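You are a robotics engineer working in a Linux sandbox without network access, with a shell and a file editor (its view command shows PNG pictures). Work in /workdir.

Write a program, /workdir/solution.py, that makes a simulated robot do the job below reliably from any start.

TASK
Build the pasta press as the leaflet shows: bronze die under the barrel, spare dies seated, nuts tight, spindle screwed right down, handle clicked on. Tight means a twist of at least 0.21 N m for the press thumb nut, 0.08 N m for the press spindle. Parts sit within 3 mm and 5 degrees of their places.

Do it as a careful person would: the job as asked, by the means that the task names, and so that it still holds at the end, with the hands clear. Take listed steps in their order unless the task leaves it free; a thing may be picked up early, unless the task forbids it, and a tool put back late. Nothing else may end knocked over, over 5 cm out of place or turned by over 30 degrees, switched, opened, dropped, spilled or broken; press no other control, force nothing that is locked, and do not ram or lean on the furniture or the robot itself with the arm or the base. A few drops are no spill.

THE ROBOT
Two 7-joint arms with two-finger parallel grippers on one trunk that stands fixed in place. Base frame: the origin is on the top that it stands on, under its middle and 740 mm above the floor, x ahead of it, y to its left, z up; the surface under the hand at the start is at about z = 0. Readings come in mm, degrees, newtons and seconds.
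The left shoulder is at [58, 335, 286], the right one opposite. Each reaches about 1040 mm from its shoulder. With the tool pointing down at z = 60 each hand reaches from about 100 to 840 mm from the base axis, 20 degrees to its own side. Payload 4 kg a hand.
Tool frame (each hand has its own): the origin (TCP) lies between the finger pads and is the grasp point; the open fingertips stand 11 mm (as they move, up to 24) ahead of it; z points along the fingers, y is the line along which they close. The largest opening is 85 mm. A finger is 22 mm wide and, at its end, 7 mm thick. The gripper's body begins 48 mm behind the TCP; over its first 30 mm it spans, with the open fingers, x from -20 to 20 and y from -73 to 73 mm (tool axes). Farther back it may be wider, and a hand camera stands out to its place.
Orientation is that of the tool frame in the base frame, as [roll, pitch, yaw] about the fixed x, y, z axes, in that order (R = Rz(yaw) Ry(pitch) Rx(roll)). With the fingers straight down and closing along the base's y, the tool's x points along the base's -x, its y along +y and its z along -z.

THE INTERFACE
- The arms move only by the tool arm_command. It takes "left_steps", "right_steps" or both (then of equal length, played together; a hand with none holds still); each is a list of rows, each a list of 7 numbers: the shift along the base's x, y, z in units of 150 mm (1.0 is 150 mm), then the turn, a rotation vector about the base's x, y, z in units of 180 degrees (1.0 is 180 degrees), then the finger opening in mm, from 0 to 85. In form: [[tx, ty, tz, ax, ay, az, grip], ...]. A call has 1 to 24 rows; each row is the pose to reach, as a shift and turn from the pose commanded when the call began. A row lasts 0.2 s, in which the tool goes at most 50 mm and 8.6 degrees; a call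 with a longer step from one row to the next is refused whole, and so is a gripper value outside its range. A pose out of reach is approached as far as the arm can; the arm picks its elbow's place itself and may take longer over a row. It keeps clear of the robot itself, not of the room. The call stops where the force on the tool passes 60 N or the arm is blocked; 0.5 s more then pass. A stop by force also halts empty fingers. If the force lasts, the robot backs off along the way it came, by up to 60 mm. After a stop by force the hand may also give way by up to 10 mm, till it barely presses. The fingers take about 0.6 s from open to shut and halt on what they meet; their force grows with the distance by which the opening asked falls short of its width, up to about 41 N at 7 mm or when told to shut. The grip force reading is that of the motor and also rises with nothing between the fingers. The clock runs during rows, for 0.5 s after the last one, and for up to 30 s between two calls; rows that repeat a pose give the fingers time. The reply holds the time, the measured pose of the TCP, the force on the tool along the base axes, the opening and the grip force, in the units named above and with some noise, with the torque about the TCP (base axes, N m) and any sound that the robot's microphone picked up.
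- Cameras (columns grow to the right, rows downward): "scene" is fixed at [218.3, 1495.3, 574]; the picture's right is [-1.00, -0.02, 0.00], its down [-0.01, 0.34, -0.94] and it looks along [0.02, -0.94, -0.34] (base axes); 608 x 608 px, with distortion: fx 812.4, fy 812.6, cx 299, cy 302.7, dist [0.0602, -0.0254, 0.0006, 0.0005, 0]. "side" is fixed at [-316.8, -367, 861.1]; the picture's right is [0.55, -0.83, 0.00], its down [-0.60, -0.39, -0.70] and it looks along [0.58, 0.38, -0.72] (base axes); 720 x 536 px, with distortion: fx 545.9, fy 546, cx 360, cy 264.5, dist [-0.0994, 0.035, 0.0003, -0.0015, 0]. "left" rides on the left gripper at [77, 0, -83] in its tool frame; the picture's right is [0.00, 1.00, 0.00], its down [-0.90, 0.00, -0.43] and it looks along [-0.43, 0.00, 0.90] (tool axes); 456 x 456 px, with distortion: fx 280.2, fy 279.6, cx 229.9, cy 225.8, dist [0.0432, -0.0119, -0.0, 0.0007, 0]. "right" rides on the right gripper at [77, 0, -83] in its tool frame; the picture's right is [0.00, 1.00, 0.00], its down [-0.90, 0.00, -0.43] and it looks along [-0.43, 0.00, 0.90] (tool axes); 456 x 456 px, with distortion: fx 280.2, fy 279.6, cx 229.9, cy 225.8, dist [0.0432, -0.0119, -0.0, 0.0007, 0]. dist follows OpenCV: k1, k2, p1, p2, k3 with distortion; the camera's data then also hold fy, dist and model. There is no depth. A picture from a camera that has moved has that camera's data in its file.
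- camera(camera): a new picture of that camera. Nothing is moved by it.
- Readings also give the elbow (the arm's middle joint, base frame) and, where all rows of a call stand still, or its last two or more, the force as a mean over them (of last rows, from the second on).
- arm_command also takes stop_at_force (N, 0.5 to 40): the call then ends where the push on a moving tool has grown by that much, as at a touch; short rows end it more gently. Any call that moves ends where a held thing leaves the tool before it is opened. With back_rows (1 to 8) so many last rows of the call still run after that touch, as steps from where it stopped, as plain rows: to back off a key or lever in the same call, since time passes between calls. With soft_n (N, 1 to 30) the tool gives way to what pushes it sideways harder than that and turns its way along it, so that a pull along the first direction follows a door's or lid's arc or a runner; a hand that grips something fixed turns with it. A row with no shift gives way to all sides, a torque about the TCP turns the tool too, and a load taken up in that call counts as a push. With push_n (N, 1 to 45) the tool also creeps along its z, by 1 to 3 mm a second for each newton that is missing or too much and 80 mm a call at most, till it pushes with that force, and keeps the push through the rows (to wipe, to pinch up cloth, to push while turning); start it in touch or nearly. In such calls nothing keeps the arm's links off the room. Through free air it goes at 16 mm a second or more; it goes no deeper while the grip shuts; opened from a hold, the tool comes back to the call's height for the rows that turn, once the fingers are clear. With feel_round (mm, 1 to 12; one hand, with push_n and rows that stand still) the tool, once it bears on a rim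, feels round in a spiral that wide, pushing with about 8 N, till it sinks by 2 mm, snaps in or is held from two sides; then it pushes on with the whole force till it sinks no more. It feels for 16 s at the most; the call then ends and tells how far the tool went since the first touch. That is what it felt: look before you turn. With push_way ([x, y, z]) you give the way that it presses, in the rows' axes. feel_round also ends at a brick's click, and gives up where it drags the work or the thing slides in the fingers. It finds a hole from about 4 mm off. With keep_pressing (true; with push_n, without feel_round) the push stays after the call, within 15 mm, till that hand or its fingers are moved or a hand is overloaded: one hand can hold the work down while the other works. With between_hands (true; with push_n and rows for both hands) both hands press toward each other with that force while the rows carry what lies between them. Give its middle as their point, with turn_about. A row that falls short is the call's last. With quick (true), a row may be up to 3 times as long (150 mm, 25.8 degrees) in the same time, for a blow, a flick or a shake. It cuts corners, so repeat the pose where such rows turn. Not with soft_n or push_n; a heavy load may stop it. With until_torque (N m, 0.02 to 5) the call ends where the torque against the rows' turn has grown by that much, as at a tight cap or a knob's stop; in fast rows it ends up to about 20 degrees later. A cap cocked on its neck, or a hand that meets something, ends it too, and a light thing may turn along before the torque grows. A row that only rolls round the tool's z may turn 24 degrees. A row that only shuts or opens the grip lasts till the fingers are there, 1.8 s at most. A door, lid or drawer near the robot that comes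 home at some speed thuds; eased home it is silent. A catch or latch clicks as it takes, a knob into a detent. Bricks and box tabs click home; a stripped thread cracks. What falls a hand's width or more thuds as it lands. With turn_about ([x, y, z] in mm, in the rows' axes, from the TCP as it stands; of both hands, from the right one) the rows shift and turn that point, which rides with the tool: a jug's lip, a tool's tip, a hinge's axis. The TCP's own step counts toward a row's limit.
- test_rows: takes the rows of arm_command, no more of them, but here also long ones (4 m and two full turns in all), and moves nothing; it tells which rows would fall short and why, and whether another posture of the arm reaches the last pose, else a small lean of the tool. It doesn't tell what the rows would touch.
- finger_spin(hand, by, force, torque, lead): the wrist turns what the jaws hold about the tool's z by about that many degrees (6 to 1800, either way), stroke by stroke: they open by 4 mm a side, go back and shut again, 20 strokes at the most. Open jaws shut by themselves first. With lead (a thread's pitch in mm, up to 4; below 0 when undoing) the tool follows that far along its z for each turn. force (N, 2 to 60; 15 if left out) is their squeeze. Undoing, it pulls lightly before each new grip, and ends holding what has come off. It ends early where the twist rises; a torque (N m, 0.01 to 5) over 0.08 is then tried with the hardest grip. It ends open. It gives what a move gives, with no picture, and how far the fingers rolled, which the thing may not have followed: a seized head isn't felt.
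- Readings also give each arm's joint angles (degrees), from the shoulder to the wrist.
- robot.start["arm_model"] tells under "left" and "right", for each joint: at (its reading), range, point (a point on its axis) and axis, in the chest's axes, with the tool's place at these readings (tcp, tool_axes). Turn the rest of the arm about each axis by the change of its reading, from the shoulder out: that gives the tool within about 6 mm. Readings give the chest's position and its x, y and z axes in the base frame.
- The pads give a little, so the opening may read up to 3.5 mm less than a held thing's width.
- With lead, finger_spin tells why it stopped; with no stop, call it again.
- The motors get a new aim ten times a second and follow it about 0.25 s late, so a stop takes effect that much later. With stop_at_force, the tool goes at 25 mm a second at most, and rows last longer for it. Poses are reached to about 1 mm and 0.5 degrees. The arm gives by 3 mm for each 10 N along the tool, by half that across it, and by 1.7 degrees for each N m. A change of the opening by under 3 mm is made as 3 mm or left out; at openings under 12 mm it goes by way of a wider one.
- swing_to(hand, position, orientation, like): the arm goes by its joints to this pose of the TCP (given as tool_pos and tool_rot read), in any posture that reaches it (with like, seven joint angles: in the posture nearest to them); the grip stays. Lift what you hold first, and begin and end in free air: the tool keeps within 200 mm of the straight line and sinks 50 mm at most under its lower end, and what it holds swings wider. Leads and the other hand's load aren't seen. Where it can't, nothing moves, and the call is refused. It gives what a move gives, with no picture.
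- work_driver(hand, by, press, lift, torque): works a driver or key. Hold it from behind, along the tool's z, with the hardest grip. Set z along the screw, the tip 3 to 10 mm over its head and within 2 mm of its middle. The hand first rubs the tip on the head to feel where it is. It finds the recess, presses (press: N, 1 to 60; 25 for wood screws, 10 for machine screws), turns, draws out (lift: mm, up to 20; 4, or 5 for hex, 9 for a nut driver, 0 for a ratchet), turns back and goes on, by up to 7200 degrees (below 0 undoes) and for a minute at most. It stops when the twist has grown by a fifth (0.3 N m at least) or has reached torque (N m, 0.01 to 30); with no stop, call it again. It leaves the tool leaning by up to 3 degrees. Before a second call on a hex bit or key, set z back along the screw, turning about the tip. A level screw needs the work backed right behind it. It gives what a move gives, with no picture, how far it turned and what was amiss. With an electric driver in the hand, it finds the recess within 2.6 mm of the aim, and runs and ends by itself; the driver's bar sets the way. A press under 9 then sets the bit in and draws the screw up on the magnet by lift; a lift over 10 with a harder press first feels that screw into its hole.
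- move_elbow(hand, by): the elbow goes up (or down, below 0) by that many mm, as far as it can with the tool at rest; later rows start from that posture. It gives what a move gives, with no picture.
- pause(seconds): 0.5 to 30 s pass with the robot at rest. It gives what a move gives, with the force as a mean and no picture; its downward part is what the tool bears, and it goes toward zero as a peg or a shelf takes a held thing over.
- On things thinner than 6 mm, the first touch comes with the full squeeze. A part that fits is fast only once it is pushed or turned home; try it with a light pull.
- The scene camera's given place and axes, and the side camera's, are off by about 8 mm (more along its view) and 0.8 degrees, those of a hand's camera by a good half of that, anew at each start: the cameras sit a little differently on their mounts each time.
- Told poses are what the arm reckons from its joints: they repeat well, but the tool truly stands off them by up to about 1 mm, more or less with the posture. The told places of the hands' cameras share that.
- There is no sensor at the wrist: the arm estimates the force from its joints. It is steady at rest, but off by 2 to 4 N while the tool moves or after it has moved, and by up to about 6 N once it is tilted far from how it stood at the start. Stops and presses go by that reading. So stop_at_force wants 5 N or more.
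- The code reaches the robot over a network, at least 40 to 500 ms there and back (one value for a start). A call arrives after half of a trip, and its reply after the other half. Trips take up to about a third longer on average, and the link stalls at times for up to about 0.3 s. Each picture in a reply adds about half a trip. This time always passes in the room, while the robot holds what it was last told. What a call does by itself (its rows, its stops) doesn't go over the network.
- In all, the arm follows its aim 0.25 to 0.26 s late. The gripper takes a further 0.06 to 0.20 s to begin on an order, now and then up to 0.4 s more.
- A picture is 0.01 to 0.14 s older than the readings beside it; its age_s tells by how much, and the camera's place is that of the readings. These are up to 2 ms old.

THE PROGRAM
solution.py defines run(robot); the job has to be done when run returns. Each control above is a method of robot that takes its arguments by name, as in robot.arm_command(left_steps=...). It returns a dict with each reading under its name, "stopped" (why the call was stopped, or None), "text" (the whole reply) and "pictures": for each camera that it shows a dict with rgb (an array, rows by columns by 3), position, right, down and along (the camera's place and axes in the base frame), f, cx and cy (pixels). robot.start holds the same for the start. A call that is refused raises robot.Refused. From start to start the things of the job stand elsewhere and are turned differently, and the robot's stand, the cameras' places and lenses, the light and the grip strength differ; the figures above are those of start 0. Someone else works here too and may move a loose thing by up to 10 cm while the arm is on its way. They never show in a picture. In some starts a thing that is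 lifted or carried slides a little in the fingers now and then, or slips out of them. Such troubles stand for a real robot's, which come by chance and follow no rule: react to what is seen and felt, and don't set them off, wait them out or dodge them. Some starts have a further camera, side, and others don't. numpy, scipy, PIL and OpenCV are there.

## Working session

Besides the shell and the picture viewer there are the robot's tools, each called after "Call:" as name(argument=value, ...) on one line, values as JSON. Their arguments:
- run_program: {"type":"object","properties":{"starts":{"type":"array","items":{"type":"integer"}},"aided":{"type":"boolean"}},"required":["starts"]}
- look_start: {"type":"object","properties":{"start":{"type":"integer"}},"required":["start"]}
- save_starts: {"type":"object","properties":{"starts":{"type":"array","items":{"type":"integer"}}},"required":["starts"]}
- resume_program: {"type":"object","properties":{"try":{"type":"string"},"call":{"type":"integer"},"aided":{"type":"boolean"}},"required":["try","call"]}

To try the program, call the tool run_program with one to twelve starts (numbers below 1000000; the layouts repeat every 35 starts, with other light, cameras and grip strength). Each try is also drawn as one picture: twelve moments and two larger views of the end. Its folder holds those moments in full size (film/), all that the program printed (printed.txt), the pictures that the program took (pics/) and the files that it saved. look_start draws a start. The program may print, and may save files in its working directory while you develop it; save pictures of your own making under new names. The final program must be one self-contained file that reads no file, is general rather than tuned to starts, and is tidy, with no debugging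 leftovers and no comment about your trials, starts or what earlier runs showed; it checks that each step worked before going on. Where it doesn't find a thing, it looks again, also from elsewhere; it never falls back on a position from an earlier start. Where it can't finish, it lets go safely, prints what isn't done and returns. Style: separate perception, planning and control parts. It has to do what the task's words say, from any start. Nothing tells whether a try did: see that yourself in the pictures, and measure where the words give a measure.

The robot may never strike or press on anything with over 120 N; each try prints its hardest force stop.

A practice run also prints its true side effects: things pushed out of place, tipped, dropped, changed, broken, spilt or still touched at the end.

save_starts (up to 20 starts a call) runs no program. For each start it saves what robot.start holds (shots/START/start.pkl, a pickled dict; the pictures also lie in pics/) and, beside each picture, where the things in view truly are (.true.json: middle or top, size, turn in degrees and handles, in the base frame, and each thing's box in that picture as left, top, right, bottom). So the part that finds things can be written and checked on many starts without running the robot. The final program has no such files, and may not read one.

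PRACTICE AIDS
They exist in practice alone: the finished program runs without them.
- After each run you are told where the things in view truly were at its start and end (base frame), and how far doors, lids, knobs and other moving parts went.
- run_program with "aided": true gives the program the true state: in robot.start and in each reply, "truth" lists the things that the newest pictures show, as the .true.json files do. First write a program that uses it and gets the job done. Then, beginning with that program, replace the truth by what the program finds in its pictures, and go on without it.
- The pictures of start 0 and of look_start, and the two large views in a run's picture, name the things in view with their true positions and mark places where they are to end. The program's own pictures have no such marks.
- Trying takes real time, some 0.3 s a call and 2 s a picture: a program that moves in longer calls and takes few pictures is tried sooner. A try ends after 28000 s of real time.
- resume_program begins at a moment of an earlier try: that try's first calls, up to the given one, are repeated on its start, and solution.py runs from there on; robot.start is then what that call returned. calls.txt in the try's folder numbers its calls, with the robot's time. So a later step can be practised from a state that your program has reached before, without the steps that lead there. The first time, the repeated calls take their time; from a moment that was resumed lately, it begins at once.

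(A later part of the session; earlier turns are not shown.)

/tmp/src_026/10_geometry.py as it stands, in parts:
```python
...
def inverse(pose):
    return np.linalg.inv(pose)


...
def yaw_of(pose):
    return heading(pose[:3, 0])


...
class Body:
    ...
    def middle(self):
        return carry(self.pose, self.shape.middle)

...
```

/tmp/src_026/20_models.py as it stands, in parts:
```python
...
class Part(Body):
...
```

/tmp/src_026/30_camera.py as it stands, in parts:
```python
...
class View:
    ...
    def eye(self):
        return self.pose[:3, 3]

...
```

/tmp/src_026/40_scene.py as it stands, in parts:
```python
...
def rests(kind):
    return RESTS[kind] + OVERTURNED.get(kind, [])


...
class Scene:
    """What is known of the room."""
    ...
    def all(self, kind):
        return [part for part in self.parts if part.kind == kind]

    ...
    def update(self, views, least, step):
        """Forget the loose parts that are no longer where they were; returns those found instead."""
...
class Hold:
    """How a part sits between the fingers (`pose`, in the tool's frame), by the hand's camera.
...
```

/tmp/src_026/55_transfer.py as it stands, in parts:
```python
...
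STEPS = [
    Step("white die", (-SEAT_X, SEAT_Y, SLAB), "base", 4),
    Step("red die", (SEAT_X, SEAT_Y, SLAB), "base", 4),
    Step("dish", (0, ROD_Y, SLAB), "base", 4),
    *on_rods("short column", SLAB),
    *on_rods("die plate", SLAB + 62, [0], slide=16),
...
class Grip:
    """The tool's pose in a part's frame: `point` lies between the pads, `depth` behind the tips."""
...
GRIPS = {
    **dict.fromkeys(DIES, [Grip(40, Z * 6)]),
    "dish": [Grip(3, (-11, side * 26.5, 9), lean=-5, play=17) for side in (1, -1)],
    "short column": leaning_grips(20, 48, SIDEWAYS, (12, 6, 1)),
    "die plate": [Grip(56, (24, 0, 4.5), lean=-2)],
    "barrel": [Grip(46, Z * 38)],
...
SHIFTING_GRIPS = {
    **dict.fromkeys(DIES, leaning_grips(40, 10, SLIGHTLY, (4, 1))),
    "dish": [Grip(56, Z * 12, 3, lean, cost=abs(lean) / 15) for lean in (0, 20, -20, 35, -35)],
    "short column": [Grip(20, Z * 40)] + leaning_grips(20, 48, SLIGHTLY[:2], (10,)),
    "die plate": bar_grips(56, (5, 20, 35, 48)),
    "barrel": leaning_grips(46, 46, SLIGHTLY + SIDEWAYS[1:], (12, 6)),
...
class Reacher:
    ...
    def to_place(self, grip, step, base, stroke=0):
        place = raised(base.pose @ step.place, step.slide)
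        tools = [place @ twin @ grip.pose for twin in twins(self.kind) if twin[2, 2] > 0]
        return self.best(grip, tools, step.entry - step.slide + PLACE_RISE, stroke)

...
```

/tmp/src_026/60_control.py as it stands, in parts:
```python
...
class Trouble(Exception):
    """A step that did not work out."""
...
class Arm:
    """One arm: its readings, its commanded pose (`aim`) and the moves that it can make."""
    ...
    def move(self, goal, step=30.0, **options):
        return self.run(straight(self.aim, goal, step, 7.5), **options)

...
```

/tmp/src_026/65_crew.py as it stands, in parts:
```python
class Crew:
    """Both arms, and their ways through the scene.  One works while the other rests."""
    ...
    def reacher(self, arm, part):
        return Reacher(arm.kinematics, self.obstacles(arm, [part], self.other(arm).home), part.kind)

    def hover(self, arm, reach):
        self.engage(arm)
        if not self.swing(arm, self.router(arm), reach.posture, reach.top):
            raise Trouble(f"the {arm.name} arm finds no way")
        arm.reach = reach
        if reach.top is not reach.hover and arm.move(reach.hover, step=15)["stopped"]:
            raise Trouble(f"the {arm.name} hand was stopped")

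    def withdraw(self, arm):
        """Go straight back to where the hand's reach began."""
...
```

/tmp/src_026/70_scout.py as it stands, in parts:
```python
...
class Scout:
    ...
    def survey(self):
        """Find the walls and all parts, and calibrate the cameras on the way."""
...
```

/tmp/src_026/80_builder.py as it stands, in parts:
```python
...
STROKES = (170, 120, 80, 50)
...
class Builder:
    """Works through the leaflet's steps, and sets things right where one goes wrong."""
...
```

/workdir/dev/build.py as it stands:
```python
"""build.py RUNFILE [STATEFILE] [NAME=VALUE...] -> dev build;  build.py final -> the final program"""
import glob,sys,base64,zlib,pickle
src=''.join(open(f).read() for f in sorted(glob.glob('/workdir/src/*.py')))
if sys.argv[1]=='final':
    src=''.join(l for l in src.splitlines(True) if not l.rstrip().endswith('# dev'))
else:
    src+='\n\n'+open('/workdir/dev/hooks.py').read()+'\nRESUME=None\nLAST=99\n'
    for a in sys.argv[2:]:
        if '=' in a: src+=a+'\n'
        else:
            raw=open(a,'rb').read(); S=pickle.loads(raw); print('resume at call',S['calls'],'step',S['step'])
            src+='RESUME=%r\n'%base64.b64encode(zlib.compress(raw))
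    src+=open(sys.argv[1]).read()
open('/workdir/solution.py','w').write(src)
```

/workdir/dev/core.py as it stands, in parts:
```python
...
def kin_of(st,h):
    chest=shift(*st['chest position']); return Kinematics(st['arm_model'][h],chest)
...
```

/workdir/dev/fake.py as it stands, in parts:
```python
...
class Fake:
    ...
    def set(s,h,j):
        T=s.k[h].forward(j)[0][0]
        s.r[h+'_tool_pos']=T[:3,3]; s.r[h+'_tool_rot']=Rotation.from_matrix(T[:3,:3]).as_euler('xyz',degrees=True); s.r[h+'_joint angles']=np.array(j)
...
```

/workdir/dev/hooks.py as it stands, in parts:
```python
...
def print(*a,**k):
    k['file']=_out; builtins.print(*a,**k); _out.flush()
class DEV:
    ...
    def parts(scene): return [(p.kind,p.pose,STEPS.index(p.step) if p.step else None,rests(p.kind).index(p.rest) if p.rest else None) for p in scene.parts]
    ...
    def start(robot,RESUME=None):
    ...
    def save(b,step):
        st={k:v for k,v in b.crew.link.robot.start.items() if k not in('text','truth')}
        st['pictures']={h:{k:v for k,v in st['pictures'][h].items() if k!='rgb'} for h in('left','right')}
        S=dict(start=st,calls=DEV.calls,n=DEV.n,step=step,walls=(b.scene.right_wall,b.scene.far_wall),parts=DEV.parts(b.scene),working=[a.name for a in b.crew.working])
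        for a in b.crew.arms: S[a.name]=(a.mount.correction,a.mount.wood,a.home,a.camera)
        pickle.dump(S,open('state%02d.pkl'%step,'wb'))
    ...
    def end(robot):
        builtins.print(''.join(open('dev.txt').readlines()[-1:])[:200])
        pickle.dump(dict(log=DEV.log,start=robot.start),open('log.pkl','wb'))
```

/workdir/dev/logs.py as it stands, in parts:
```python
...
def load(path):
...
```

View /workdir/view/a.png

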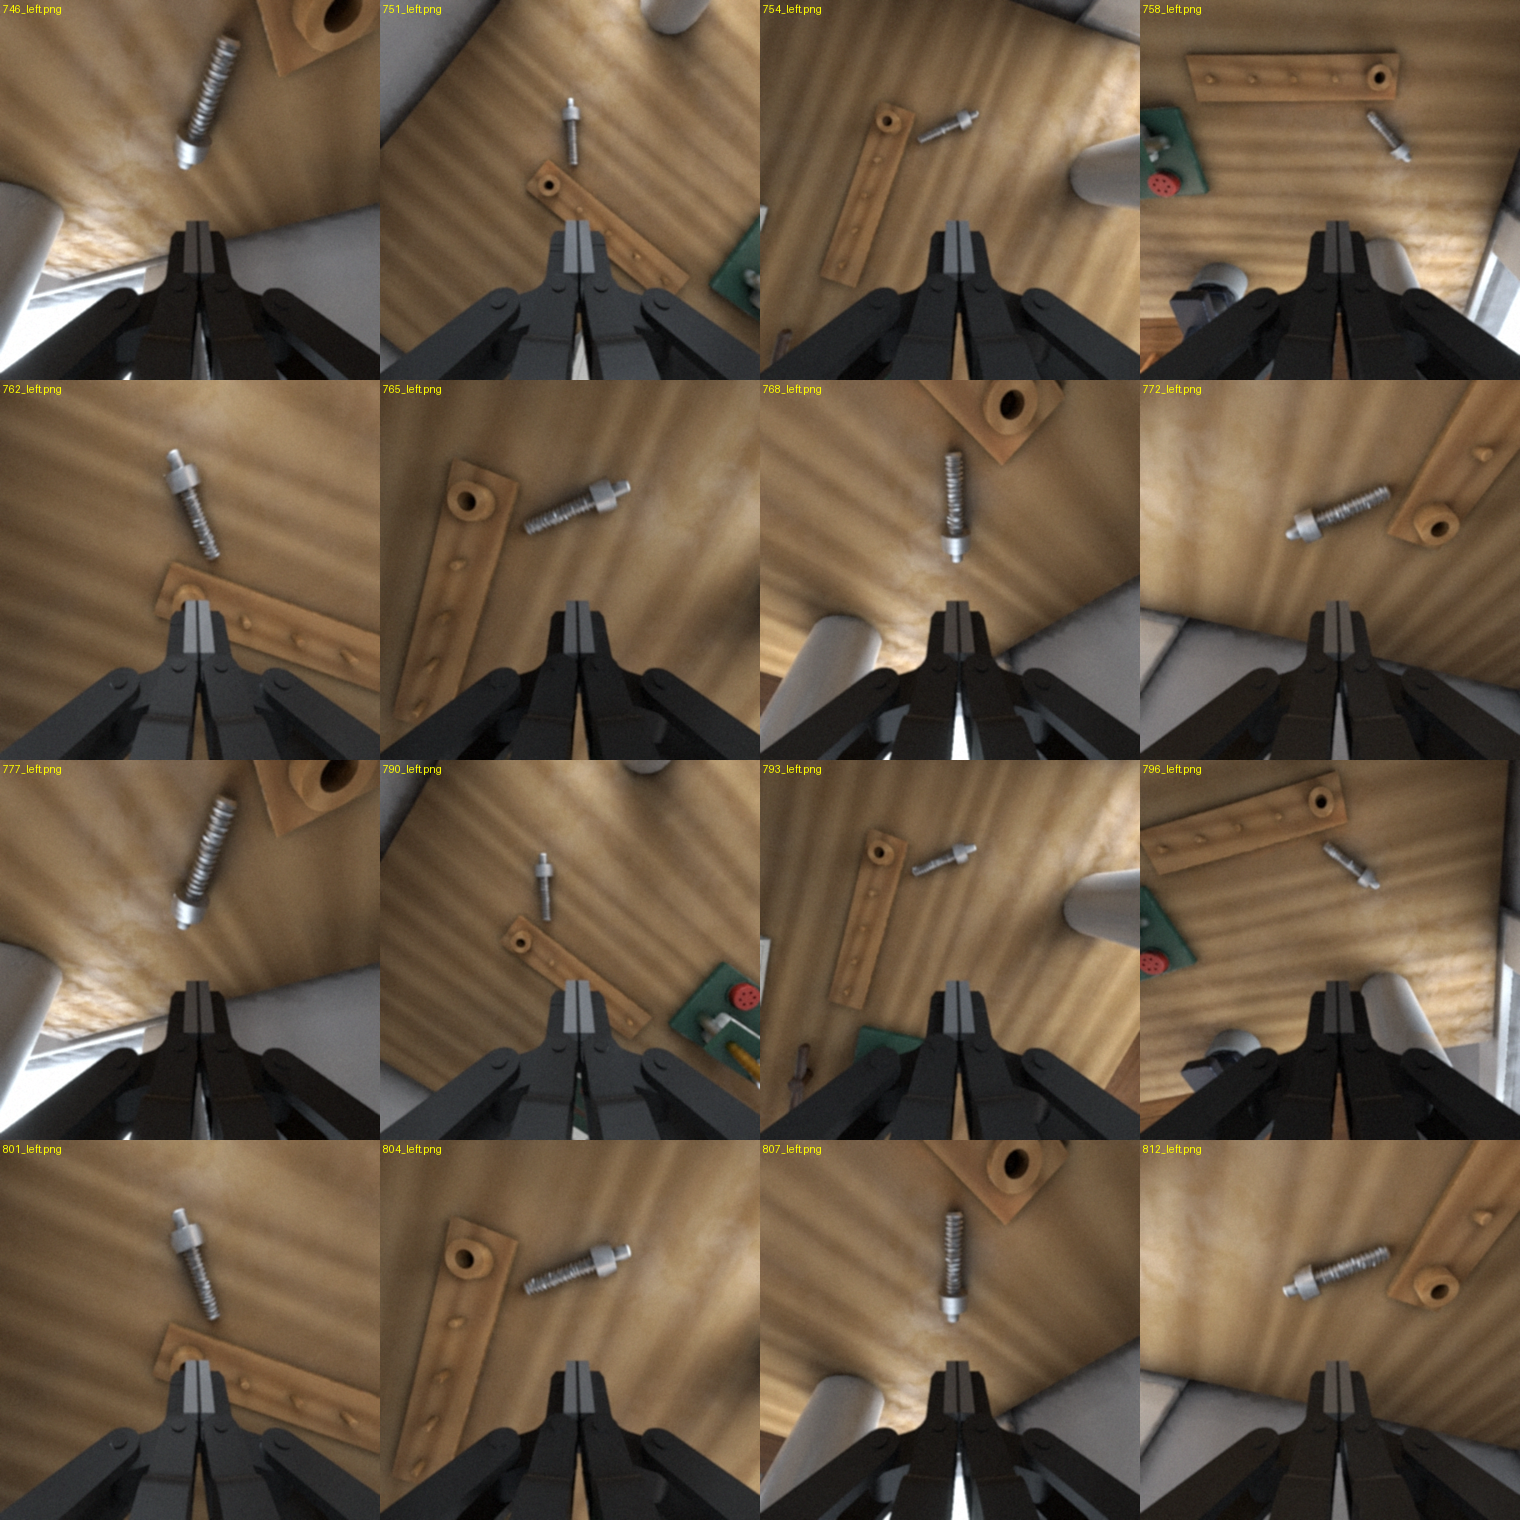

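```bash
cd /workdir; cat dev/run_survey.py dev/run_a.py dev/plan_all.py dev/surv.py; python3 dev/build.py dev/run_a.py LAST=-1; tail -20 solution.py
```

```text
import pickle, time
LOG=[]
def snap(crew,arm,tag):
    crew.link.call('pause',seconds=0.5)
    r=crew.link.call('camera',camera=arm.name)
    LOG.append(dict(tag=tag,hand=arm.name,picture=r['pictures'][arm.name],readings={k:v for k,v in crew.link.readings.items() if k not in('pictures','text','truth','arm_model')},truth=r.get('truth')))

def run(robot, truth0=None):
    scene=Scene(); crew=Crew(robot,scene)
    right,far=table_edges([a.first_view for a in crew.arms])
    scene.right_wall,scene.far_wall=right-12,far
    scene.furniture=[Body(Shape([box((0,760),(-800,800),(215,235))]),np.eye(4))]
    scene.furniture[0].shape.points=box((120,760),(-800,800),(234,235)).surface(25)
    tr=truth0 or robot.start['truth']
    base=[t for t in tr if t['name']=='pasta press base'][0]
    try:
        for arm in crew.arms:
            if arm is crew.left: crew.rest(crew.right)
            lanes=[right+1030,right+760] if arm is crew.left else [right+490,right+220]
            spots=[(490,lanes[0]),(190,lanes[0]),(190,lanes[1]),(490,lanes[1])]
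            for x,y in spots:
                out=heading(np.array([x,y])-arm.kinematics.shoulder[:2])
                opts=sorted(itertools.product((0,-30,30,-60,60,-90,90),(0,12,-12,24,36)),key=lambda o:abs(o[0])+2*abs(o[1]))
                goals=[viewpoint(arm.camera,(x,y,0),420,yaw,lean) for yaw,lean in opts]+[viewpoint(arm.camera,(x+90,y,0),420,yaw,lean) for yaw,lean in opts]; opts=opts*2
                t=time.process_time()
                i=crew.travel(arm,goals,25)
                (arm.name,(x,y),opts[i],np.round(arm.joints),round(distance(arm.pose,goals[i]),1),round(time.process_time()-t,2),crew.link.readings['time_s'])
                snap(crew,arm,'survey')
            out=heading(np.array(base['centre'][:2])-arm.kinematics.shoulder[:2])
            for yaw in(-135,-45,45,135):
                opts=sorted(itertools.product((0,-15,15),(0,10,-10,-20,20)),key=lambda o:abs(o[0])+2*abs(o[1]))
                goals=[viewpoint(arm.camera,(*base['centre'][:2],0),380,out+yaw+d,lean) for d,lean in opts]
                i=crew.travel(arm,goals,15)
                (arm.name,'cal',yaw,opts[i],np.round(arm.joints),round(distance(arm.pose,goals[i]),1),crew.link.readings['time_s'])
                arm.grip({-135:85,-45:55,45:25,135:85}[yaw])
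                snap(crew,arm,'cal')
            crew.rest(arm)
    finally:
        if not truth0: pickle.dump(dict(log=LOG,start=robot.start),open('log.pkl','wb'))
def run(robot):
    b,first=DEV.start(robot,RESUME)
    try:
        try:
            if first is None: b.build()
            else:
                b.done=STEPS[:first]
                for i in range(first,min(LAST+1,len(STEPS))):
                    DEV.save(b,i); b.persist(STEPS[i]); b.done.append(STEPS[i])
        except Trouble as t: print('Stopped:',t)
        b.finish()
    except Exception: traceback.print_exc(file=_out); traceback.print_exc(file=__import__('sys').stdout)
    finally: DEV.end(robot)
# planning only, on the scenes found in the logs: can every step be planned and routed?
exec(open('/workdir/dev/core.py').read()); exec(open('/workdir/dev/fake.py').read())
class DEV:
    snap=draw=staticmethod(lambda *a:None); error=staticmethod(lambda p:'')
import io,contextlib,warnings; warnings.simplefilter("ignore")
def dry(s):
    parts,rw,fw=pickle.load(open(f'/workdir/dev/scene{s}.pkl','rb'))
    b=Builder(Fake(s)); c=b.carrier; sc=b.scene; sc.parts=[Part(*p) for p in parts]; sc.right_wall,sc.far_wall=rw,fw
    out=[];t=time.time();stage=''
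    for a in b.crew.arms: b.crew.rest(a)
    for st in STEPS:
        try:
            tag=''
            for rep in range(2):
                with contextlib.redirect_stdout(io.StringIO()):
                    plan=c.plan(st.kind,GRIPS[st.kind],c.to_place(st)); direct=bool(plan)
                    if not plan and not rep: plan=c.plan(st.kind,GRIPS[st.kind]+SHIFTING_GRIPS[st.kind],c.to_free_spot)
                if not plan: raise Trouble('no plan'+tag)
                arm,part,grip,reach=plan
                arm.grip(grip.opening); stage='pick'; b.crew.hover(arm,reach); arm.grip(grip.width); arm.move(reach.top)
                h=arm.hold=Hold.__new__(Hold); h.part,h.pose=part,inverse(grip.pose)
                r2=(c.to_place(st) if direct else c.to_free_spot)(b.crew.reacher(arm,part),grip,part)
                stage='place'; b.crew.hover(arm,r2); arm.grip(grip.opening); arm.move(r2.top); arm.hold=None
                tag+=f"{arm.name[0]}{reach.merit:.0f}/{r2.merit:.0f}"+(f"c{grip.cost:.0f}" if grip.cost else '')
                if direct: break
                tag+='>>'; part.pose=r2.tool@inverse(grip.pose)
            out.append(f"{st.kind[:3]}:{tag}")
        except Trouble as e:
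            out.append(f"**{st.kind}: {e} {stage}**"); part=[p for p in sc.all(st.kind) if not p.fitted][0]
        part.pose=sc.one('base').pose@st.place; part.step=st
        for a in b.crew.arms: a.hold=None
        if st.fastening:
            try:
                with contextlib.redirect_stdout(io.StringIO()):
                    arm,stroke,tool=b.fastener.hover(part,*((GRIPS[part.kind][0],STROKES) if st.fastening.pitch else (Grip(0,Z*30,play=0),(0,))))
                b.crew.withdraw(arm); out.append(f"[{arm.name[0]}{stroke}]")
            except Trouble as e: out.append(f"**fasten {e}**")
    print(s,'%.0fs'%(time.time()-t),len(b.crew.link.robot.log),' '.join(out),flush=True)
Arm.check_hold=lambda s:None; Crew.look=lambda s,a:None; Scene.follow_press=Scene.follow_fitted=lambda *a:True
if __name__=='__main__':
    from multiprocessing import Pool
    with Pool(2) as P: P.map(dry,[int(a) for a in sys.argv[1:]],1)
# replay of the survey on logged pictures
exec(open('/workdir/dev/replay.py').read())
import resource,io,contextlib
def survey(run):
    L=logof(run); S=pickle.load(open(f'/workdir/runs/{run}/state00.pkl','rb'))
    f=Fake.__new__(Fake); f.start=dict(L['start']); f.r=dict(f.start); b=Builder(f); crew,sc=b.crew,b.scene; DEV.crew=crew
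    views=[crew.view(a,L['start']['pictures'][a.name]) for a in crew.arms]; T={}
    E=[e for e in L['log'] if e['n']<=S['n']]
    for e in E:
        crew.link.readings.update(e['readings']); views.append(crew.view(getattr(crew,e['hand']),e['picture']))
    _L.clear()
    t=time.time(); sc.find_walls(views[:10]); sc.find_large(views[:10]); q=sc.calibrate(views); sc.find_small(sc.table(views))
    s=int(run.split('start')[1]); TP=truth(s%35); DEV.truth=TP
    out=[]
    for p in sc.parts:
        if p.kind in LOOSE_KINDS:
            Ts=[t for t in TP if DEV.NAMES.get(t['name'],t['name'])==p.kind]
            if not Ts: out.append(p.kind+'?'); continue
            tt=min(Ts,key=lambda t:np.linalg.norm(p.middle-t['centre'])); e=p.middle-tt['centre']
            if np.abs(e).max()>1.2 or p.score<.15 or p.kind=='spindle': out.append(f"{p.kind} r{rests(p.kind).index(p.rest)} s{p.score:.2f} q{getattr(p,'quality',0):.2f} e{e.round(1)} tilt{tt['tilt']}/{np.degrees(np.arccos(p.pose[2,2])):.0f}")
    print(run,len(views),'%.0fs'%(time.time()-t),'q%.2f'%q,'mem',resource.getrusage(0).ru_maxrss//1024,sc.lacks(LOOSE_KINDS),' | '.join(out),flush=True)
    return b,views
if __name__=='__main__':
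    from multiprocessing import Pool
    def f(r): survey(r)
    with Pool(2,maxtasksperchild=1) as P: P.map(f,sys.argv[1:],1)
    def end(robot):
        builtins.print(''.join(open('dev.txt').readlines()[-1:])[:200])
        pickle.dump(dict(log=DEV.log,start=robot.start),open('log.pkl','wb'))

RESUME=None
LAST=99
LAST=-1
def run(robot):
    b,first=DEV.start(robot,RESUME)
    try:
        try:
            if first is None: b.build()
            else:
                b.done=STEPS[:first]
                for i in range(first,min(LAST+1,len(STEPS))):
                    DEV.save(b,i); b.persist(STEPS[i]); b.done.append(STEPS[i])
        except Trouble as t: print('Stopped:',t)
        b.finish()
    except Exception: traceback.print_exc(file=_out); traceback.print_exc(file=__import__('sys').stdout)
    finally: DEV.end(robot)
```

```bash
cd /workdir; cat > dev/run_s.py <<'E'
def run(robot):
    b,first=DEV.start(robot,RESUME)
    try:
        b.scout.survey(); DEV.save(b,0)
        for p in b.scene.parts: print(p.kind,p.middle.round(1),round(yaw_of(p.pose),1),p.rest and rests(p.kind).index(p.rest),round(float(p.score),2))
        print('surveyed')
    except Exception: traceback.print_exc(file=_out); traceback.print_exc(file=__import__('sys').stdout)
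    finally: DEV.end(robot)
E
python3 dev/build.py dev/run_s.py
```

```text
(no output)
```

Call:
run_program(starts=[59,61,62,63,64,65,66,67,68,69], aided=true)

```text
start 59: the program ran to its end; ended at 161 s after 53 calls; force stops 0; side effects: none; picture: runs/028_start59/film.png
truly, at the start (base frame, mm): pasta press base middle [272.0, 84.0, 110.0], turned -86.0 degrees; catch dish middle [513.0, 406.0, 12.0], turned 84.0 degrees; white die middle [202.0, -136.0, 8.0], turned 145.0 degrees; red die middle [150.0, -267.0, 8.0], turned 162.0 degrees; short press column middle [503.0, -168.0, 31.0], turned 112.0 degrees; long press column middle [385.0, -182.0, 60.0], turned -90.0 degrees; short press column middle [552.0, -272.0, 31.0], turned 60.0 degrees; long press column middle [385.0, -237.0, 60.0], turned -90.0 degrees; die plate middle [311.0, 340.0, 6.0], turned -122.0 degrees; bronze die middle [63.0, -169.0, 8.0], turned 22.0 degrees; press barrel middle [309.0, 522.0, 32.0], turned 0.0 degrees; press piston middle [391.0, -5.0, 38.0], turned -89.0 degrees; press bridge middle [93.0, 164.0, 11.0], turned -106.0 degrees; press thumb nut middle [278.0, -61.0, 8.0], turned -150.0 degrees; press thumb nut middle [279.0, -222.0, 8.0], turned -177.0 degrees; press spindle middle [304.0, -319.0, 12.0], turned -38.0 degrees
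truly, at the end (base frame, mm): pasta press base middle [272.0, 84.0, 110.0], turned -86.0 degrees; catch dish middle [513.0, 406.0, 12.0], turned 84.0 degrees; white die middle [202.0, -136.0, 8.0], turned 145.0 degrees; red die middle [150.0, -267.0, 8.0], turned 162.0 degrees; short press column middle [503.0, -168.0, 31.0], turned 112.0 degrees; long press column middle [385.0, -182.0, 60.0], turned -90.0 degrees; short press column middle [552.0, -272.0, 31.0], turned 60.0 degrees; long press column middle [385.0, -237.0, 60.0], turned -90.0 degrees; die plate middle [311.0, 340.0, 6.0], turned -122.0 degrees; bronze die middle [63.0, -169.0, 8.0], turned 22.0 degrees; press barrel middle [309.0, 522.0, 32.0], turned 0.0 degrees; press piston middle [391.0, -5.0, 38.0], turned -89.0 degrees; press bridge middle [93.0, 164.0, 11.0], turned -106.0 degrees; press thumb nut middle [278.0, -61.0, 8.0], turned -150.0 degrees; press thumb nut middle [279.0, -222.0, 8.0], turned -177.0 degrees; press spindle middle [304.0, -319.0, 12.0], turned -38.0 degrees
surveyed

start 61: the program ran to its end; ended at 155 s after 53 calls; force stops 0; side effects: none; picture: runs/028_start61/film.png
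truly, at the start (base frame, mm): pasta press base middle [263.0, 48.0, 110.0], turned -87.0 degrees; catch dish middle [446.0, 350.0, 12.0], turned -106.0 degrees; white die middle [218.0, -182.0, 8.0], turned -63.0 degrees; red die middle [201.0, -252.0, 8.0], turned -171.0 degrees; short press column middle [445.0, -366.0, 31.0], turned -58.0 degrees; long press column middle [451.0, -139.0, 60.0], turned -91.0 degrees; short press column middle [374.0, 23.0, 31.0], turned 139.0 degrees; long press column middle [450.0, -194.0, 60.0], turned -91.0 degrees; die plate middle [245.0, 309.0, 6.0], turned 91.0 degrees; bronze die middle [95.0, -165.0, 8.0], turned -106.0 degrees; press barrel middle [302.0, 458.0, 32.0], turned -116.0 degrees; press piston middle [89.0, -61.0, 38.0], turned -156.0 degrees; press bridge middle [70.0, 135.0, 11.0], turned -95.0 degrees; press thumb nut middle [386.0, -89.0, 8.0], turned 52.0 degrees; press thumb nut middle [221.0, -117.0, 8.0], turned -173.0 degrees; press spindle middle [351.0, -364.0, 12.0], turned -48.0 degrees
truly, at the end (base frame, mm): pasta press base middle [263.0, 48.0, 110.0], turned -87.0 degrees; catch dish middle [446.0, 350.0, 12.0], turned -106.0 degrees; white die middle [218.0, -182.0, 8.0], turned -63.0 degrees; red die middle [201.0, -252.0, 8.0], turned -171.0 degrees; short press column middle [445.0, -366.0, 31.0], turned -58.0 degrees; long press column middle [451.0, -139.0, 60.0], turned -91.0 degrees; short press column middle [374.0, 23.0, 31.0], turned 139.0 degrees; long press column middle [450.0, -194.0, 60.0], turned -91.0 degrees; die plate middle [245.0, 309.0, 6.0], turned 91.0 degrees; bronze die middle [95.0, -165.0, 8.0], turned -106.0 degrees; press barrel middle [302.0, 458.0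, 32.0], turned -116.0 degrees; press piston middle [89.0, -61.0, 38.0], turned -156.0 degrees; press bridge middle [70.0, 135.0, 11.0], turned -95.0 degrees; press thumb nut middle [386.0, -89.0, 8.0], turned 52.0 degrees; press thumb nut middle [221.0, -117.0, 8.0], turned -173.0 degrees; press spindle middle [351.0, -364.0, 12.0], turned -48.0 degrees
surveyed

start 62: the program ran to its end; ended at 155 s after 56 calls; force stops 0; side effects: none; picture: runs/028_start62/film.png
truly, at the start (base frame, mm): pasta press base middle [290.0, -164.0, 110.0], turned 79.0 degrees; catch dish middle [368.0, 120.0, 12.0], turned -59.0 degrees; white die middle [124.0, -256.0, 8.0], turned 170.0 degrees; red die middle [132.0, -600.0, 8.0], turned 170.0 degrees; short press column middle [481.0, -648.0, 31.0], turned -47.0 degrees; long press column middle [476.0, -415.0, 60.0], turned -88.0 degrees; short press column middle [379.0, -345.0, 31.0], turned 101.0 degrees; long press column middle [478.0, -470.0, 60.0], turned -88.0 degrees; die plate middle [231.0, 264.0, 6.0], turned -66.0 degrees; bronze die middle [356.0, -455.0, 8.0], turned -163.0 degrees; press barrel middle [357.0, 313.0, 32.0], turned 166.0 degrees; press piston middle [202.0, -483.0, 38.0], turned -122.0 degrees; press bridge middle [223.0, 17.0, 11.0], turned -179.0 degrees; press thumb nut middle [233.0, -322.0, 8.0], turned 172.0 degrees; press thumb nut middle [305.0, -387.0, 8.0], turned -180.0 degrees; press spindle middle [387.0, -588.0, 12.0], turned -29.0 degrees
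truly, at the end (base frame, mm): pasta press base middle [290.0, -164.0, 110.0], turned 79.0 degrees; catch dish middle [368.0, 120.0, 12.0], turned -59.0 degrees; white die middle [124.0, -256.0, 8.0], turned 170.0 degrees; red die middle [132.0, -600.0, 8.0], turned 170.0 degrees; short press column middle [481.0, -648.0, 31.0], turned -47.0 degrees; long press column middle [476.0, -415.0, 60.0], turned -88.0 degrees; short press column middle [379.0, -345.0, 31.0], turned 101.0 degrees; long press column middle [478.0, -470.0, 60.0], turned -88.0 degrees; die plate middle [231.0, 264.0, 6.0], turned -66.0 degrees; bronze die middle [356.0, -455.0, 8.0], turned -163.0 degrees; press barrel middle [357.0, 313.0, 32.0], turned 166.0 degrees; press piston middle [202.0, -483.0, 38.0], turned -122.0 degrees; press bridge middle [223.0, 17.0, 11.0], turned -179.0 degrees; press thumb nut middle [233.0, -322.0, 8.0], turned 172.0 degrees; press thumb nut middle [305.0, -387.0, 8.0], turned -180.0 degrees; press spindle middle [387.0, -588.0, 12.0], turned -29.0 degrees
surveyed

start 63: the program ran to its end; ended at 172 s after 53 calls; force stops 0; side effects: none; picture: runs/028_start63/film.png
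truly, at the start (base frame, mm): pasta press base middle [284.0, 46.0, 110.0], turned -101.0 degrees; catch dish middle [438.0, 248.0, 12.0], turned 74.0 degrees; white die middle [132.0, -143.0, 8.0], turned -98.0 degrees; red die middle [280.0, -316.0, 8.0], turned 99.0 degrees; short press column middle [536.0, -2.0, 31.0], turned 163.0 degrees; long press column middle [463.0, -217.0, 60.0], turned -98.0 degrees; short press column middle [358.0, -299.0, 31.0], turned -5.0 degrees; long press column middle [456.0, -271.0, 60.0], turned -98.0 degrees; die plate middle [378.0, 465.0, 6.0], turned 67.0 degrees; bronze die middle [155.0, -246.0, 8.0], turned -9.0 degrees; press barrel middle [113.0, 218.0, 32.0], turned 0.0 degrees; press piston middle [132.0, 12.0, 38.0], turned -27.0 degrees; press bridge middle [357.0, 266.0, 11.0], turned -90.0 degrees; press thumb nut middle [320.0, -108.0, 8.0], turned -88.0 degrees; press thumb nut middle [271.0, -128.0, 8.0], turned 7.0 degrees; press spindle middle [297.0, -440.0, 12.0], turned 136.0 degrees
truly, at the end (base frame, mm): pasta press base middle [284.0, 46.0, 110.0], turned -101.0 degrees; catch dish middle [438.0, 248.0, 12.0], turned 74.0 degrees; white die middle [132.0, -143.0, 8.0], turned -98.0 degrees; red die middle [280.0, -316.0, 8.0], turned 99.0 degrees; short press column middle [536.0, -2.0, 31.0], turned 163.0 degrees; long press column middle [463.0, -217.0, 60.0], turned -98.0 degrees; short press column middle [358.0, -299.0, 31.0], turned -5.0 degrees; long press column middle [456.0, -271.0, 60.0], turned -98.0 degrees; die plate middle [378.0, 465.0, 6.0], turned 67.0 degrees; bronze die middle [155.0, -246.0, 8.0], turned -9.0 degrees; press barrel middle [113.0, 218.0, 32.0], turned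 0.0 degrees; press piston middle [132.0, 12.0, 38.0], turned -27.0 degrees; press bridge middle [357.0, 266.0, 11.0], turned -90.0 degrees; press thumb nut middle [320.0, -108.0, 8.0], turned -88.0 degrees; press thumb nut middle [271.0, -128.0, 8.0], turned 7.0 degrees; press spindle middle [297.0, -440.0, 12.0], turned 136.0 degrees
surveyed

start 64: the program ran to its end; ended at 166 s after 52 calls; force stops 0; side effects: none; picture: runs/028_start64/film.png
truly, at the start (base frame, mm): pasta press base middle [211.0, 121.0, 110.0], turned 115.0 degrees; catch dish middle [189.0, 314.0, 12.0], turned -150.0 degrees; white die middle [219.0, -48.0, 8.0], turned 147.0 degrees; red die middle [294.0, -192.0, 8.0], turned -161.0 degrees; short press column middle [599.0, -236.0, 31.0], turned 85.0 degrees; long press column middle [440.0, -129.0, 60.0], turned -90.0 degrees; short press column middle [507.0, -63.0, 31.0], turned -141.0 degrees; long press column middle [440.0, -184.0, 60.0], turned -90.0 degrees; die plate middle [165.0, 448.0, 6.0], turned 12.0 degrees; bronze die middle [205.0, -144.0, 8.0], turned 52.0 degrees; press barrel middle [491.0, 527.0, 32.0], turned 153.0 degrees; press piston middle [217.0, -310.0, 38.0], turned 107.0 degrees; press bridge middle [544.0, 440.0, 11.0], turned 171.0 degrees; press thumb nut middle [507.0, 48.0, 8.0], turned -148.0 degrees; press thumb nut middle [321.0, -46.0, 8.0], turned -179.0 degrees; press spindle middle [506.0, -348.0, 12.0], turned -68.0 degrees
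truly, at the end (base frame, mm): pasta press base middle [211.0, 121.0, 110.0], turned 115.0 degrees; catch dish middle [189.0, 314.0, 12.0], turned -150.0 degrees; white die middle [219.0, -48.0, 8.0], turned 147.0 degrees; red die middle [294.0, -192.0, 8.0], turned -161.0 degrees; short press column middle [599.0, -236.0, 31.0], turned 85.0 degrees; long press column middle [440.0, -129.0, 60.0], turned -90.0 degrees; short press column middle [507.0, -63.0, 31.0], turned -141.0 degrees; long press column middle [440.0, -184.0, 60.0], turned -90.0 degrees; die plate middle [165.0, 448.0, 6.0], turned 12.0 degrees; bronze die middle [205.0, -144.0, 8.0], turned 52.0 degrees; press barrel middle [491.0, 527.0, 32.0], turned 153.0 degrees; press piston middle [217.0, -310.0, 38.0], turned 107.0 degrees; press bridge middle [544.0, 440.0, 11.0], turned 171.0 degrees; press thumb nut middle [507.0, 48.0, 8.0], turned -148.0 degrees; press thumb nut middle [321.0, -46.0, 8.0], turned -179.0 degrees; press spindle middle [506.0, -348.0, 12.0], turned -68.0 degrees
surveyed

start 65: the program ran to its end; ended at 144 s after 53 calls; force stops 0; side effects: none; picture: runs/028_start65/film.png
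truly, at the start (base frame, mm): pasta press base middle [312.0, 184.0, 110.0], turned -84.0 degrees; catch dish middle [375.0, 431.0, 12.0], turned -44.0 degrees; white die middle [224.0, -86.0, 8.0], turned -18.0 degrees; red die middle [155.0, -238.0, 8.0], turned -18.0 degrees; short press column middle [306.0, -278.0, 31.0], turned -134.0 degrees; long press column middle [435.0, -132.0, 60.0], turned -90.0 degrees; short press column middle [618.0, -245.0, 31.0], turned -35.0 degrees; long press column middle [435.0, -187.0, 60.0], turned -90.0 degrees; die plate middle [207.0, 442.0, 6.0], turned 126.0 degrees; bronze die middle [155.0, -147.0, 8.0], turned -121.0 degrees; press barrel middle [404.0, 546.0, 32.0], turned -5.0 degrees; press piston middle [516.0, -206.0, 38.0], turned 174.0 degrees; press bridge middle [144.0, 88.0, 11.0], turned 66.0 degrees; press thumb nut middle [267.0, 3.0, 8.0], turned 33.0 degrees; press thumb nut middle [280.0, -184.0, 8.0], turned 97.0 degrees; press spindle middle [312.0, -355.0, 12.0], turned 93.0 degrees
truly, at the end (base frame, mm): pasta press base middle [312.0, 184.0, 110.0], turned -84.0 degrees; catch dish middle [375.0, 431.0, 12.0], turned -44.0 degrees; white die middle [224.0, -86.0, 8.0], turned -18.0 degrees; red die middle [155.0, -238.0, 8.0], turned -18.0 degrees; short press column middle [306.0, -278.0, 31.0], turned -134.0 degrees; long press column middle [435.0, -132.0, 60.0], turned -90.0 degrees; short press column middle [618.0, -245.0, 31.0], turned -35.0 degrees; long press column middle [435.0, -187.0, 60.0], turned -90.0 degrees; die plate middle [207.0, 442.0, 6.0], turned 126.0 degrees; bronze die middle [155.0, -147.0, 8.0], turned -121.0 degrees; press barrel middle [404.0, 546.0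, 32.0], turned -5.0 degrees; press piston middle [516.0, -206.0, 38.0], turned 174.0 degrees; press bridge middle [144.0, 88.0, 11.0], turned 66.0 degrees; press thumb nut middle [267.0, 3.0, 8.0], turned 33.0 degrees; press thumb nut middle [280.0, -184.0, 8.0], turned 97.0 degrees; press spindle middle [312.0, -355.0, 12.0], turned 93.0 degrees
surveyed

start 66: the program ran to its end; ended at 168 s after 53 calls; force stops 0; side effects: none; picture: runs/028_start66/film.png
truly, at the start (base frame, mm): pasta press base middle [369.0, 43.0, 110.0], turned -82.0 degrees; catch dish middle [317.0, 228.0, 12.0], turned -29.0 degrees; white die middle [233.0, -85.0, 8.0], turned 118.0 degrees; red die middle [192.0, -371.0, 8.0], turned -7.0 degrees; short press column middle [600.0, -113.0, 31.0], turned -178.0 degrees; long press column middle [435.0, -232.0, 60.0], turned -90.0 degrees; short press column middle [229.0, -175.0, 31.0], turned -49.0 degrees; long press column middle [435.0, -287.0, 60.0], turned -90.0 degrees; die plate middle [107.0, 83.0, 6.0], turned -84.0 degrees; bronze die middle [85.0, -90.0, 8.0], turned 95.0 degrees; press barrel middle [222.0, 391.0, 32.0], turned -159.0 degrees; press piston middle [548.0, -312.0, 38.0], turned -179.0 degrees; press bridge middle [406.0, 401.0, 11.0], turned 92.0 degrees; press thumb nut middle [355.0, -125.0, 8.0], turned 106.0 degrees; press thumb nut middle [352.0, -184.0, 8.0], turned -77.0 degrees; press spindle middle [350.0, -482.0, 12.0], turned -108.0 degrees
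truly, at the end (base frame, mm): pasta press base middle [369.0, 43.0, 110.0], turned -82.0 degrees; catch dish middle [317.0, 228.0, 12.0], turned -29.0 degrees; white die middle [233.0, -85.0, 8.0], turned 118.0 degrees; red die middle [192.0, -371.0, 8.0], turned -7.0 degrees; short press column middle [600.0, -113.0, 31.0], turned -178.0 degrees; long press column middle [435.0, -232.0, 60.0], turned -90.0 degrees; short press column middle [229.0, -175.0, 31.0], turned -49.0 degrees; long press column middle [435.0, -287.0, 60.0], turned -90.0 degrees; die plate middle [107.0, 83.0, 6.0], turned -84.0 degrees; bronze die middle [85.0, -90.0, 8.0], turned 95.0 degrees; press barrel middle [222.0, 391.0, 32.0], turned -159.0 degrees; press piston middle [548.0, -312.0, 38.0], turned -179.0 degrees; press bridge middle [406.0, 401.0, 11.0], turned 92.0 degrees; press thumb nut middle [355.0, -125.0, 8.0], turned 106.0 degrees; press thumb nut middle [352.0, -184.0, 8.0], turned -77.0 degrees; press spindle middle [350.0, -482.0, 12.0], turned -108.0 degrees
surveyed

start 67: the program ran to its end; ended at 165 s after 54 calls; force stops 0; side effects: none; picture: runs/028_start67/film.png
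truly, at the start (base frame, mm): pasta press base middle [344.0, -43.0, 110.0], turned -87.0 degrees; catch dish middle [447.0, 313.0, 12.0], turned 114.0 degrees; white die middle [157.0, -244.0, 8.0], turned 117.0 degrees; red die middle [319.0, -496.0, 8.0], turned 149.0 degrees; short press column middle [220.0, -126.0, 31.0], turned -9.0 degrees; long press column middle [435.0, -329.0, 60.0], turned -87.0 degrees; short press column middle [270.0, -362.0, 31.0], turned 76.0 degrees; long press column middle [438.0, -384.0, 60.0], turned -87.0 degrees; die plate middle [139.0, 126.0, 6.0], turned -22.0 degrees; bronze die middle [191.0, -351.0, 8.0], turned 159.0 degrees; press barrel middle [296.0, 333.0, 32.0], turned -69.0 degrees; press piston middle [516.0, -226.0, 38.0], turned 67.0 degrees; press bridge middle [410.0, 163.0, 11.0], turned 1.0 degrees; press thumb nut middle [254.0, -260.0, 8.0], turned -30.0 degrees; press thumb nut middle [331.0, -233.0, 8.0], turned 125.0 degrees; press spindle middle [563.0, -402.0, 12.0], turned -9.0 degrees
truly, at the end (base frame, mm): pasta press base middle [344.0, -43.0, 110.0], turned -87.0 degrees; catch dish middle [447.0, 313.0, 12.0], turned 114.0 degrees; white die middle [157.0, -244.0, 8.0], turned 117.0 degrees; red die middle [319.0, -496.0, 8.0], turned 149.0 degrees; short press column middle [220.0, -126.0, 31.0], turned -9.0 degrees; long press column middle [435.0, -329.0, 60.0], turned -87.0 degrees; short press column middle [270.0, -362.0, 31.0], turned 76.0 degrees; long press column middle [438.0, -384.0, 60.0], turned -87.0 degrees; die plate middle [139.0, 126.0, 6.0], turned -22.0 degrees; bronze die middle [191.0, -351.0, 8.0], turned 159.0 degrees; press barrel middle [296.0, 333.0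, 32.0], turned -69.0 degrees; press piston middle [516.0, -226.0, 38.0], turned 67.0 degrees; press bridge middle [410.0, 163.0, 11.0], turned 1.0 degrees; press thumb nut middle [254.0, -260.0, 8.0], turned -30.0 degrees; press thumb nut middle [331.0, -233.0, 8.0], turned 125.0 degrees; press spindle middle [563.0, -402.0, 12.0], turned -9.0 degrees
surveyed

start 68: the program ran to its end; ended at 155 s after 52 calls; force stops 0; side effects: none; picture: runs/028_start68/film.png
truly, at the start (base frame, mm): pasta press base middle [208.0, 174.0, 110.0], turned -175.0 degrees; catch dish middle [622.0, 392.0, 12.0], turned 61.0 degrees; white die middle [245.0, -1.0, 8.0], turned -61.0 degrees; red die middle [214.0, -118.0, 8.0], turned -93.0 degrees; short press column middle [510.0, 7.0, 31.0], turned 114.0 degrees; long press column middle [433.0, -117.0, 60.0], turned -91.0 degrees; short press column middle [151.0, -21.0, 31.0], turned 142.0 degrees; long press column middle [432.0, -172.0, 60.0], turned -91.0 degrees; die plate middle [269.0, 408.0, 6.0], turned 100.0 degrees; bronze die middle [271.0, -213.0, 8.0], turned 27.0 degrees; press barrel middle [382.0, 500.0, 32.0], turned 3.0 degrees; press piston middle [238.0, -311.0, 38.0], turned 18.0 degrees; press bridge middle [363.0, 342.0, 11.0], turned -87.0 degrees; press thumb nut middle [341.0, 35.0, 8.0], turned -58.0 degrees; press thumb nut middle [273.0, -74.0, 8.0], turned -49.0 degrees; press spindle middle [530.0, -263.0, 12.0], turned 78.0 degrees
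truly, at the end (base frame, mm): pasta press base middle [208.0, 174.0, 110.0], turned -175.0 degrees; catch dish middle [622.0, 392.0, 12.0], turned 61.0 degrees; white die middle [245.0, -1.0, 8.0], turned -61.0 degrees; red die middle [214.0, -118.0, 8.0], turned -93.0 degrees; short press column middle [510.0, 7.0, 31.0], turned 114.0 degrees; long press column middle [433.0, -117.0, 60.0], turned -91.0 degrees; short press column middle [151.0, -21.0, 31.0], turned 142.0 degrees; long press column middle [432.0, -172.0, 60.0], turned -91.0 degrees; die plate middle [269.0, 408.0, 6.0], turned 100.0 degrees; bronze die middle [271.0, -213.0, 8.0], turned 27.0 degrees; press barrel middle [382.0, 500.0, 32.0], turned 3.0 degrees; press piston middle [238.0, -311.0, 38.0], turned 18.0 degrees; press bridge middle [363.0, 342.0, 11.0], turned -87.0 degrees; press thumb nut middle [341.0, 35.0, 8.0], turned -58.0 degrees; press thumb nut middle [273.0, -74.0, 8.0], turned -49.0 degrees; press spindle middle [530.0, -263.0, 12.0], turned 78.0 degrees
surveyed

start 69: the program ran to its end; ended at 167 s after 55 calls; force stops 0; side effects: none; picture: runs/028_start69/film.png
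truly, at the start (base frame, mm): pasta press base middle [282.0, -12.0, 110.0], turned -90.0 degrees; catch dish middle [379.0, 231.0, 12.0], turned 79.0 degrees; white die middle [153.0, -219.0, 8.0], turned -97.0 degrees; red die middle [274.0, -325.0, 8.0], turned 28.0 degrees; short press column middle [328.0, -367.0, 31.0], turned 98.0 degrees; long press column middle [401.0, -274.0, 60.0], turned -89.0 degrees; short press column middle [509.0, -313.0, 31.0], turned -87.0 degrees; long press column middle [402.0, -329.0, 60.0], turned -89.0 degrees; die plate middle [115.0, 178.0, 6.0], turned 118.0 degrees; bronze die middle [236.0, -228.0, 8.0], turned -34.0 degrees; press barrel middle [293.0, 356.0, 32.0], turned -13.0 degrees; press piston middle [478.0, -233.0, 38.0], turned -22.0 degrees; press bridge middle [247.0, 218.0, 11.0], turned -75.0 degrees; press thumb nut middle [295.0, -177.0, 8.0], turned -103.0 degrees; press thumb nut middle [208.0, -159.0, 8.0], turned 143.0 degrees; press spindle middle [411.0, -503.0, 12.0], turned -74.0 degrees
truly, at the end (base frame, mm): pasta press base middle [282.0, -12.0, 110.0], turned -90.0 degrees; catch dish middle [379.0, 231.0, 12.0], turned 79.0 degrees; white die middle [153.0, -219.0, 8.0], turned -97.0 degrees; red die middle [274.0, -325.0, 8.0], turned 28.0 degrees; short press column middle [328.0, -367.0, 31.0], turned 98.0 degrees; long press column middle [401.0, -274.0, 60.0], turned -89.0 degrees; short press column middle [509.0, -313.0, 31.0], turned -87.0 degrees; long press column middle [402.0, -329.0, 60.0], turned -89.0 degrees; die plate middle [115.0, 178.0, 6.0], turned 118.0 degrees; bronze die middle [236.0, -228.0, 8.0], turned -34.0 degrees; press barrel middle [293.0, 356.0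, 32.0], turned -13.0 degrees; press piston middle [478.0, -233.0, 38.0], turned -22.0 degrees; press bridge middle [247.0, 218.0, 11.0], turned -75.0 degrees; press thumb nut middle [295.0, -177.0, 8.0], turned -103.0 degrees; press thumb nut middle [208.0, -159.0, 8.0], turned 143.0 degrees; press spindle middle [411.0, -503.0, 12.0], turned -74.0 degrees
surveyed
```

```bash
cd /workdir; cat runs/028_start59/dev.txt; cat > dev/dry2.py <<'E'
# planning only, on the surveyed scenes of runs: can every step be planned and routed?
exec(open('/workdir/dev/replay.py').read())
import io,contextlib
DEV.snap=DEV.draw=staticmethod(lambda *a:None); DEV.error=staticmethod(lambda p:'')
def surveyed(run,k=0):
    S=pickle.load(open(f'/workdir/runs/{run}/state{k:02d}.pkl','rb')); st=S['start']
    for p in st['pictures'].values(): p['rgb']=np.full((456,456,3),100,np.uint8)
    f=Fake.__new__(Fake); f.start=dict(st); f.r={**st,'text':'','stopped':None}; f.k={h:kin_of(st,h) for h in('left','right')}; f.log=[]
    b=Builder(f); sc=b.scene; sc.right_wall,sc.far_wall=S['walls']; DEV.crew=b.crew
    for kind,pose,fitted,rest in S['parts']:
        p=Part(kind,pose); p.step=None if fitted is None else STEPS[fitted]; p.rest=None if rest is None else rests(kind)[rest]; sc.parts.append(p)
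    for a in b.crew.arms:
        a.camera=S[a.name][3]; f.set(a.name,S[a.name][2]); a.home=S[a.name][2]
    b.crew.link.readings.update(f.r); b.crew.working=set()
    for a in b.crew.arms: a.aim=a.pose
    return b
def dry(run,upto=99):
    b=surveyed(run); c=b.carrier; sc=b.scene
    out=[];t=time.time();stage=''
    for st in STEPS[:upto]:
        try:
            tag=''
            for rep in range(2):
                with contextlib.redirect_stdout(io.StringIO()):
                    plan=c.plan(st.kind,GRIPS[st.kind],c.to_place(st)); direct=bool(plan)
                    if not plan and not rep: plan=c.plan(st.kind,GRIPS[st.kind]+SHIFTING_GRIPS[st.kind],c.to_free_spot)
                if not plan: raise Trouble('no plan'+tag)
                arm,part,grip,reach=plan
                arm.grip(grip.opening); stage='pick'; b.crew.hover(arm,reach); arm.grip(grip.width); arm.move(reach.top)
                h=arm.hold=Hold.__new__(Hold); h.part,h.pose=part,inverse(grip.pose)
                r2=(c.to_place(st) if direct else c.to_free_spot)(b.crew.reacher(arm,part),grip,part)
                stage='place'; b.crew.hover(arm,r2); arm.grip(grip.opening); arm.move(r2.top); arm.hold=None
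                tag+=f"{arm.name[0]}{reach.merit:.0f}/{r2.merit:.0f}"+(f"c{grip.cost:.0f}" if grip.cost else '')
                if direct: break
                tag+='>>'; part.pose=r2.tool@inverse(grip.pose)
            if '>>' in tag or min(reach.merit,r2.merit)<8: out.append(f"{st.kind}:{tag}")
        except Trouble as e:
            out.append(f"**{st.kind}: {e} {stage}**"); part=([p for p in sc.all(st.kind) if not p.fitted]+[Part(st.kind,np.eye(4))])[0]
        part.pose=sc.one('base').pose@st.place; part.step=st
        for a in b.crew.arms: a.hold=None
        if st.fastening:
            try:
                with contextlib.redirect_stdout(io.StringIO()):
                    arm,stroke,tool=b.fastener.hover(part,*((GRIPS[part.kind][0],STROKES) if st.fastening.pitch else (Grip(0,Z*30,play=0),(0,))))
                b.crew.withdraw(arm)
                if 0<stroke<120: out.append(f"[{arm.name[0]}{stroke}]")
            except Trouble as e: out.append(f"**fasten {e}**")
    print(run,'%.0fs'%(time.time()-t),' '.join(out),flush=True)
    return b
Arm.check_hold=lambda s:None; Crew.look=lambda s,a:None; Scene.follow_press=Scene.follow_fitted=lambda *a:True
def one(r): dry(r)
if __name__=='__main__':
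    from multiprocessing import Pool
    with Pool(2) as P: P.map(one,sys.argv[1:],1)
E
cat dev/core.py; timeout 560 python3 dev/dry2.py 028_start{59,61,62,63,64,65,66,67,68,69}
```

```text
survey 0.66 []
leaflet [634.   96.1 124.3] 1.3 0 0.61
base [272.4  84.1 110. ] -85.5 0 0.55
die plate [310.8 339.7   6. ] 58.4 0 0.65
bridge [ 92.2 164.2  11. ] 74.2 0 0.4
dish [512.4 405.4  12. ] 83.9 0 0.3
handle [422.  120.3  15. ] -86.0 0 0.32
red die [ 149.5 -268.3    7.5] -90.0 0 0.45
long column [ 385.  -237.7   60. ] -90.0 1 0.38
long column [ 384.6 -182.7   60. ] -90.0 1 0.34
rack [ 385.1 -183.5   20. ] -89.8 None 0.0
bronze die [  62.5 -170.3    7.5] -90.0 0 0.27
piston [390.9  -5.4  37.5] -90.0 0 0.41
barrel [309.5 522.1  32. ] -90.0 0 0.43
white die [ 201.9 -136.4    7.5] -90.0 0 0.64
spindle [ 303.1 -319.2   12. ] -134.7 0 0.23
short column [ 552.2 -272.1   31. ] -90.0 0 0.38
short column [ 502.7 -168.    31. ] -90.0 0 0.35
nut [278.5 -61.2   7.5] -90.0 0 0.69
nut [ 278.8 -222.8    7.5] -90.0 0 0.67
surveyed
import glob as _g,sys,pickle,time
sys.path.insert(0,'/workdir/dev')
for _f in sorted(_g.glob('/workdir/src/*.py')): exec(compile(open(_f).read(),_f,'exec'))
def kin_of(st,h):
    chest=shift(*st['chest position']); return Kinematics(st['arm_model'][h],chest)
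def start_of(s): return pickle.load(open(f'/workdir/shots/{s}/start.pkl','rb'))
028_start61 11s 
028_start59 14s red die:l17/18c1>>l16/16 **spindle: no plan place**
028_start62 15s white die:l17/18c2>>l18/18 piston:l17/18c2>>l18/17 nut:l17/18c1>>l18/17
028_start63 16s bronze die:l18/18c1>>l18/15 barrel:r18/18c1>>l18/18
028_start64 14s die plate:l16/18c2>>l15/12 piston:l18/18c1>>l18/16
028_start65 13s red die:l18/18c1>>r16/18 die plate:r17/18c2>>r18/13
028_start66 11s barrel:l16/18c2>>l18/18
028_start67 14s white die:l18/18c1>>l18/18 bronze die:l18/18c1>>l16/15
028_start68 15s dish:l18/7 die plate:r18/18c1>>r17/13 piston:l18/18c1>>l18/15
028_start69 13s barrel:l16/18c1>>l16/18
```

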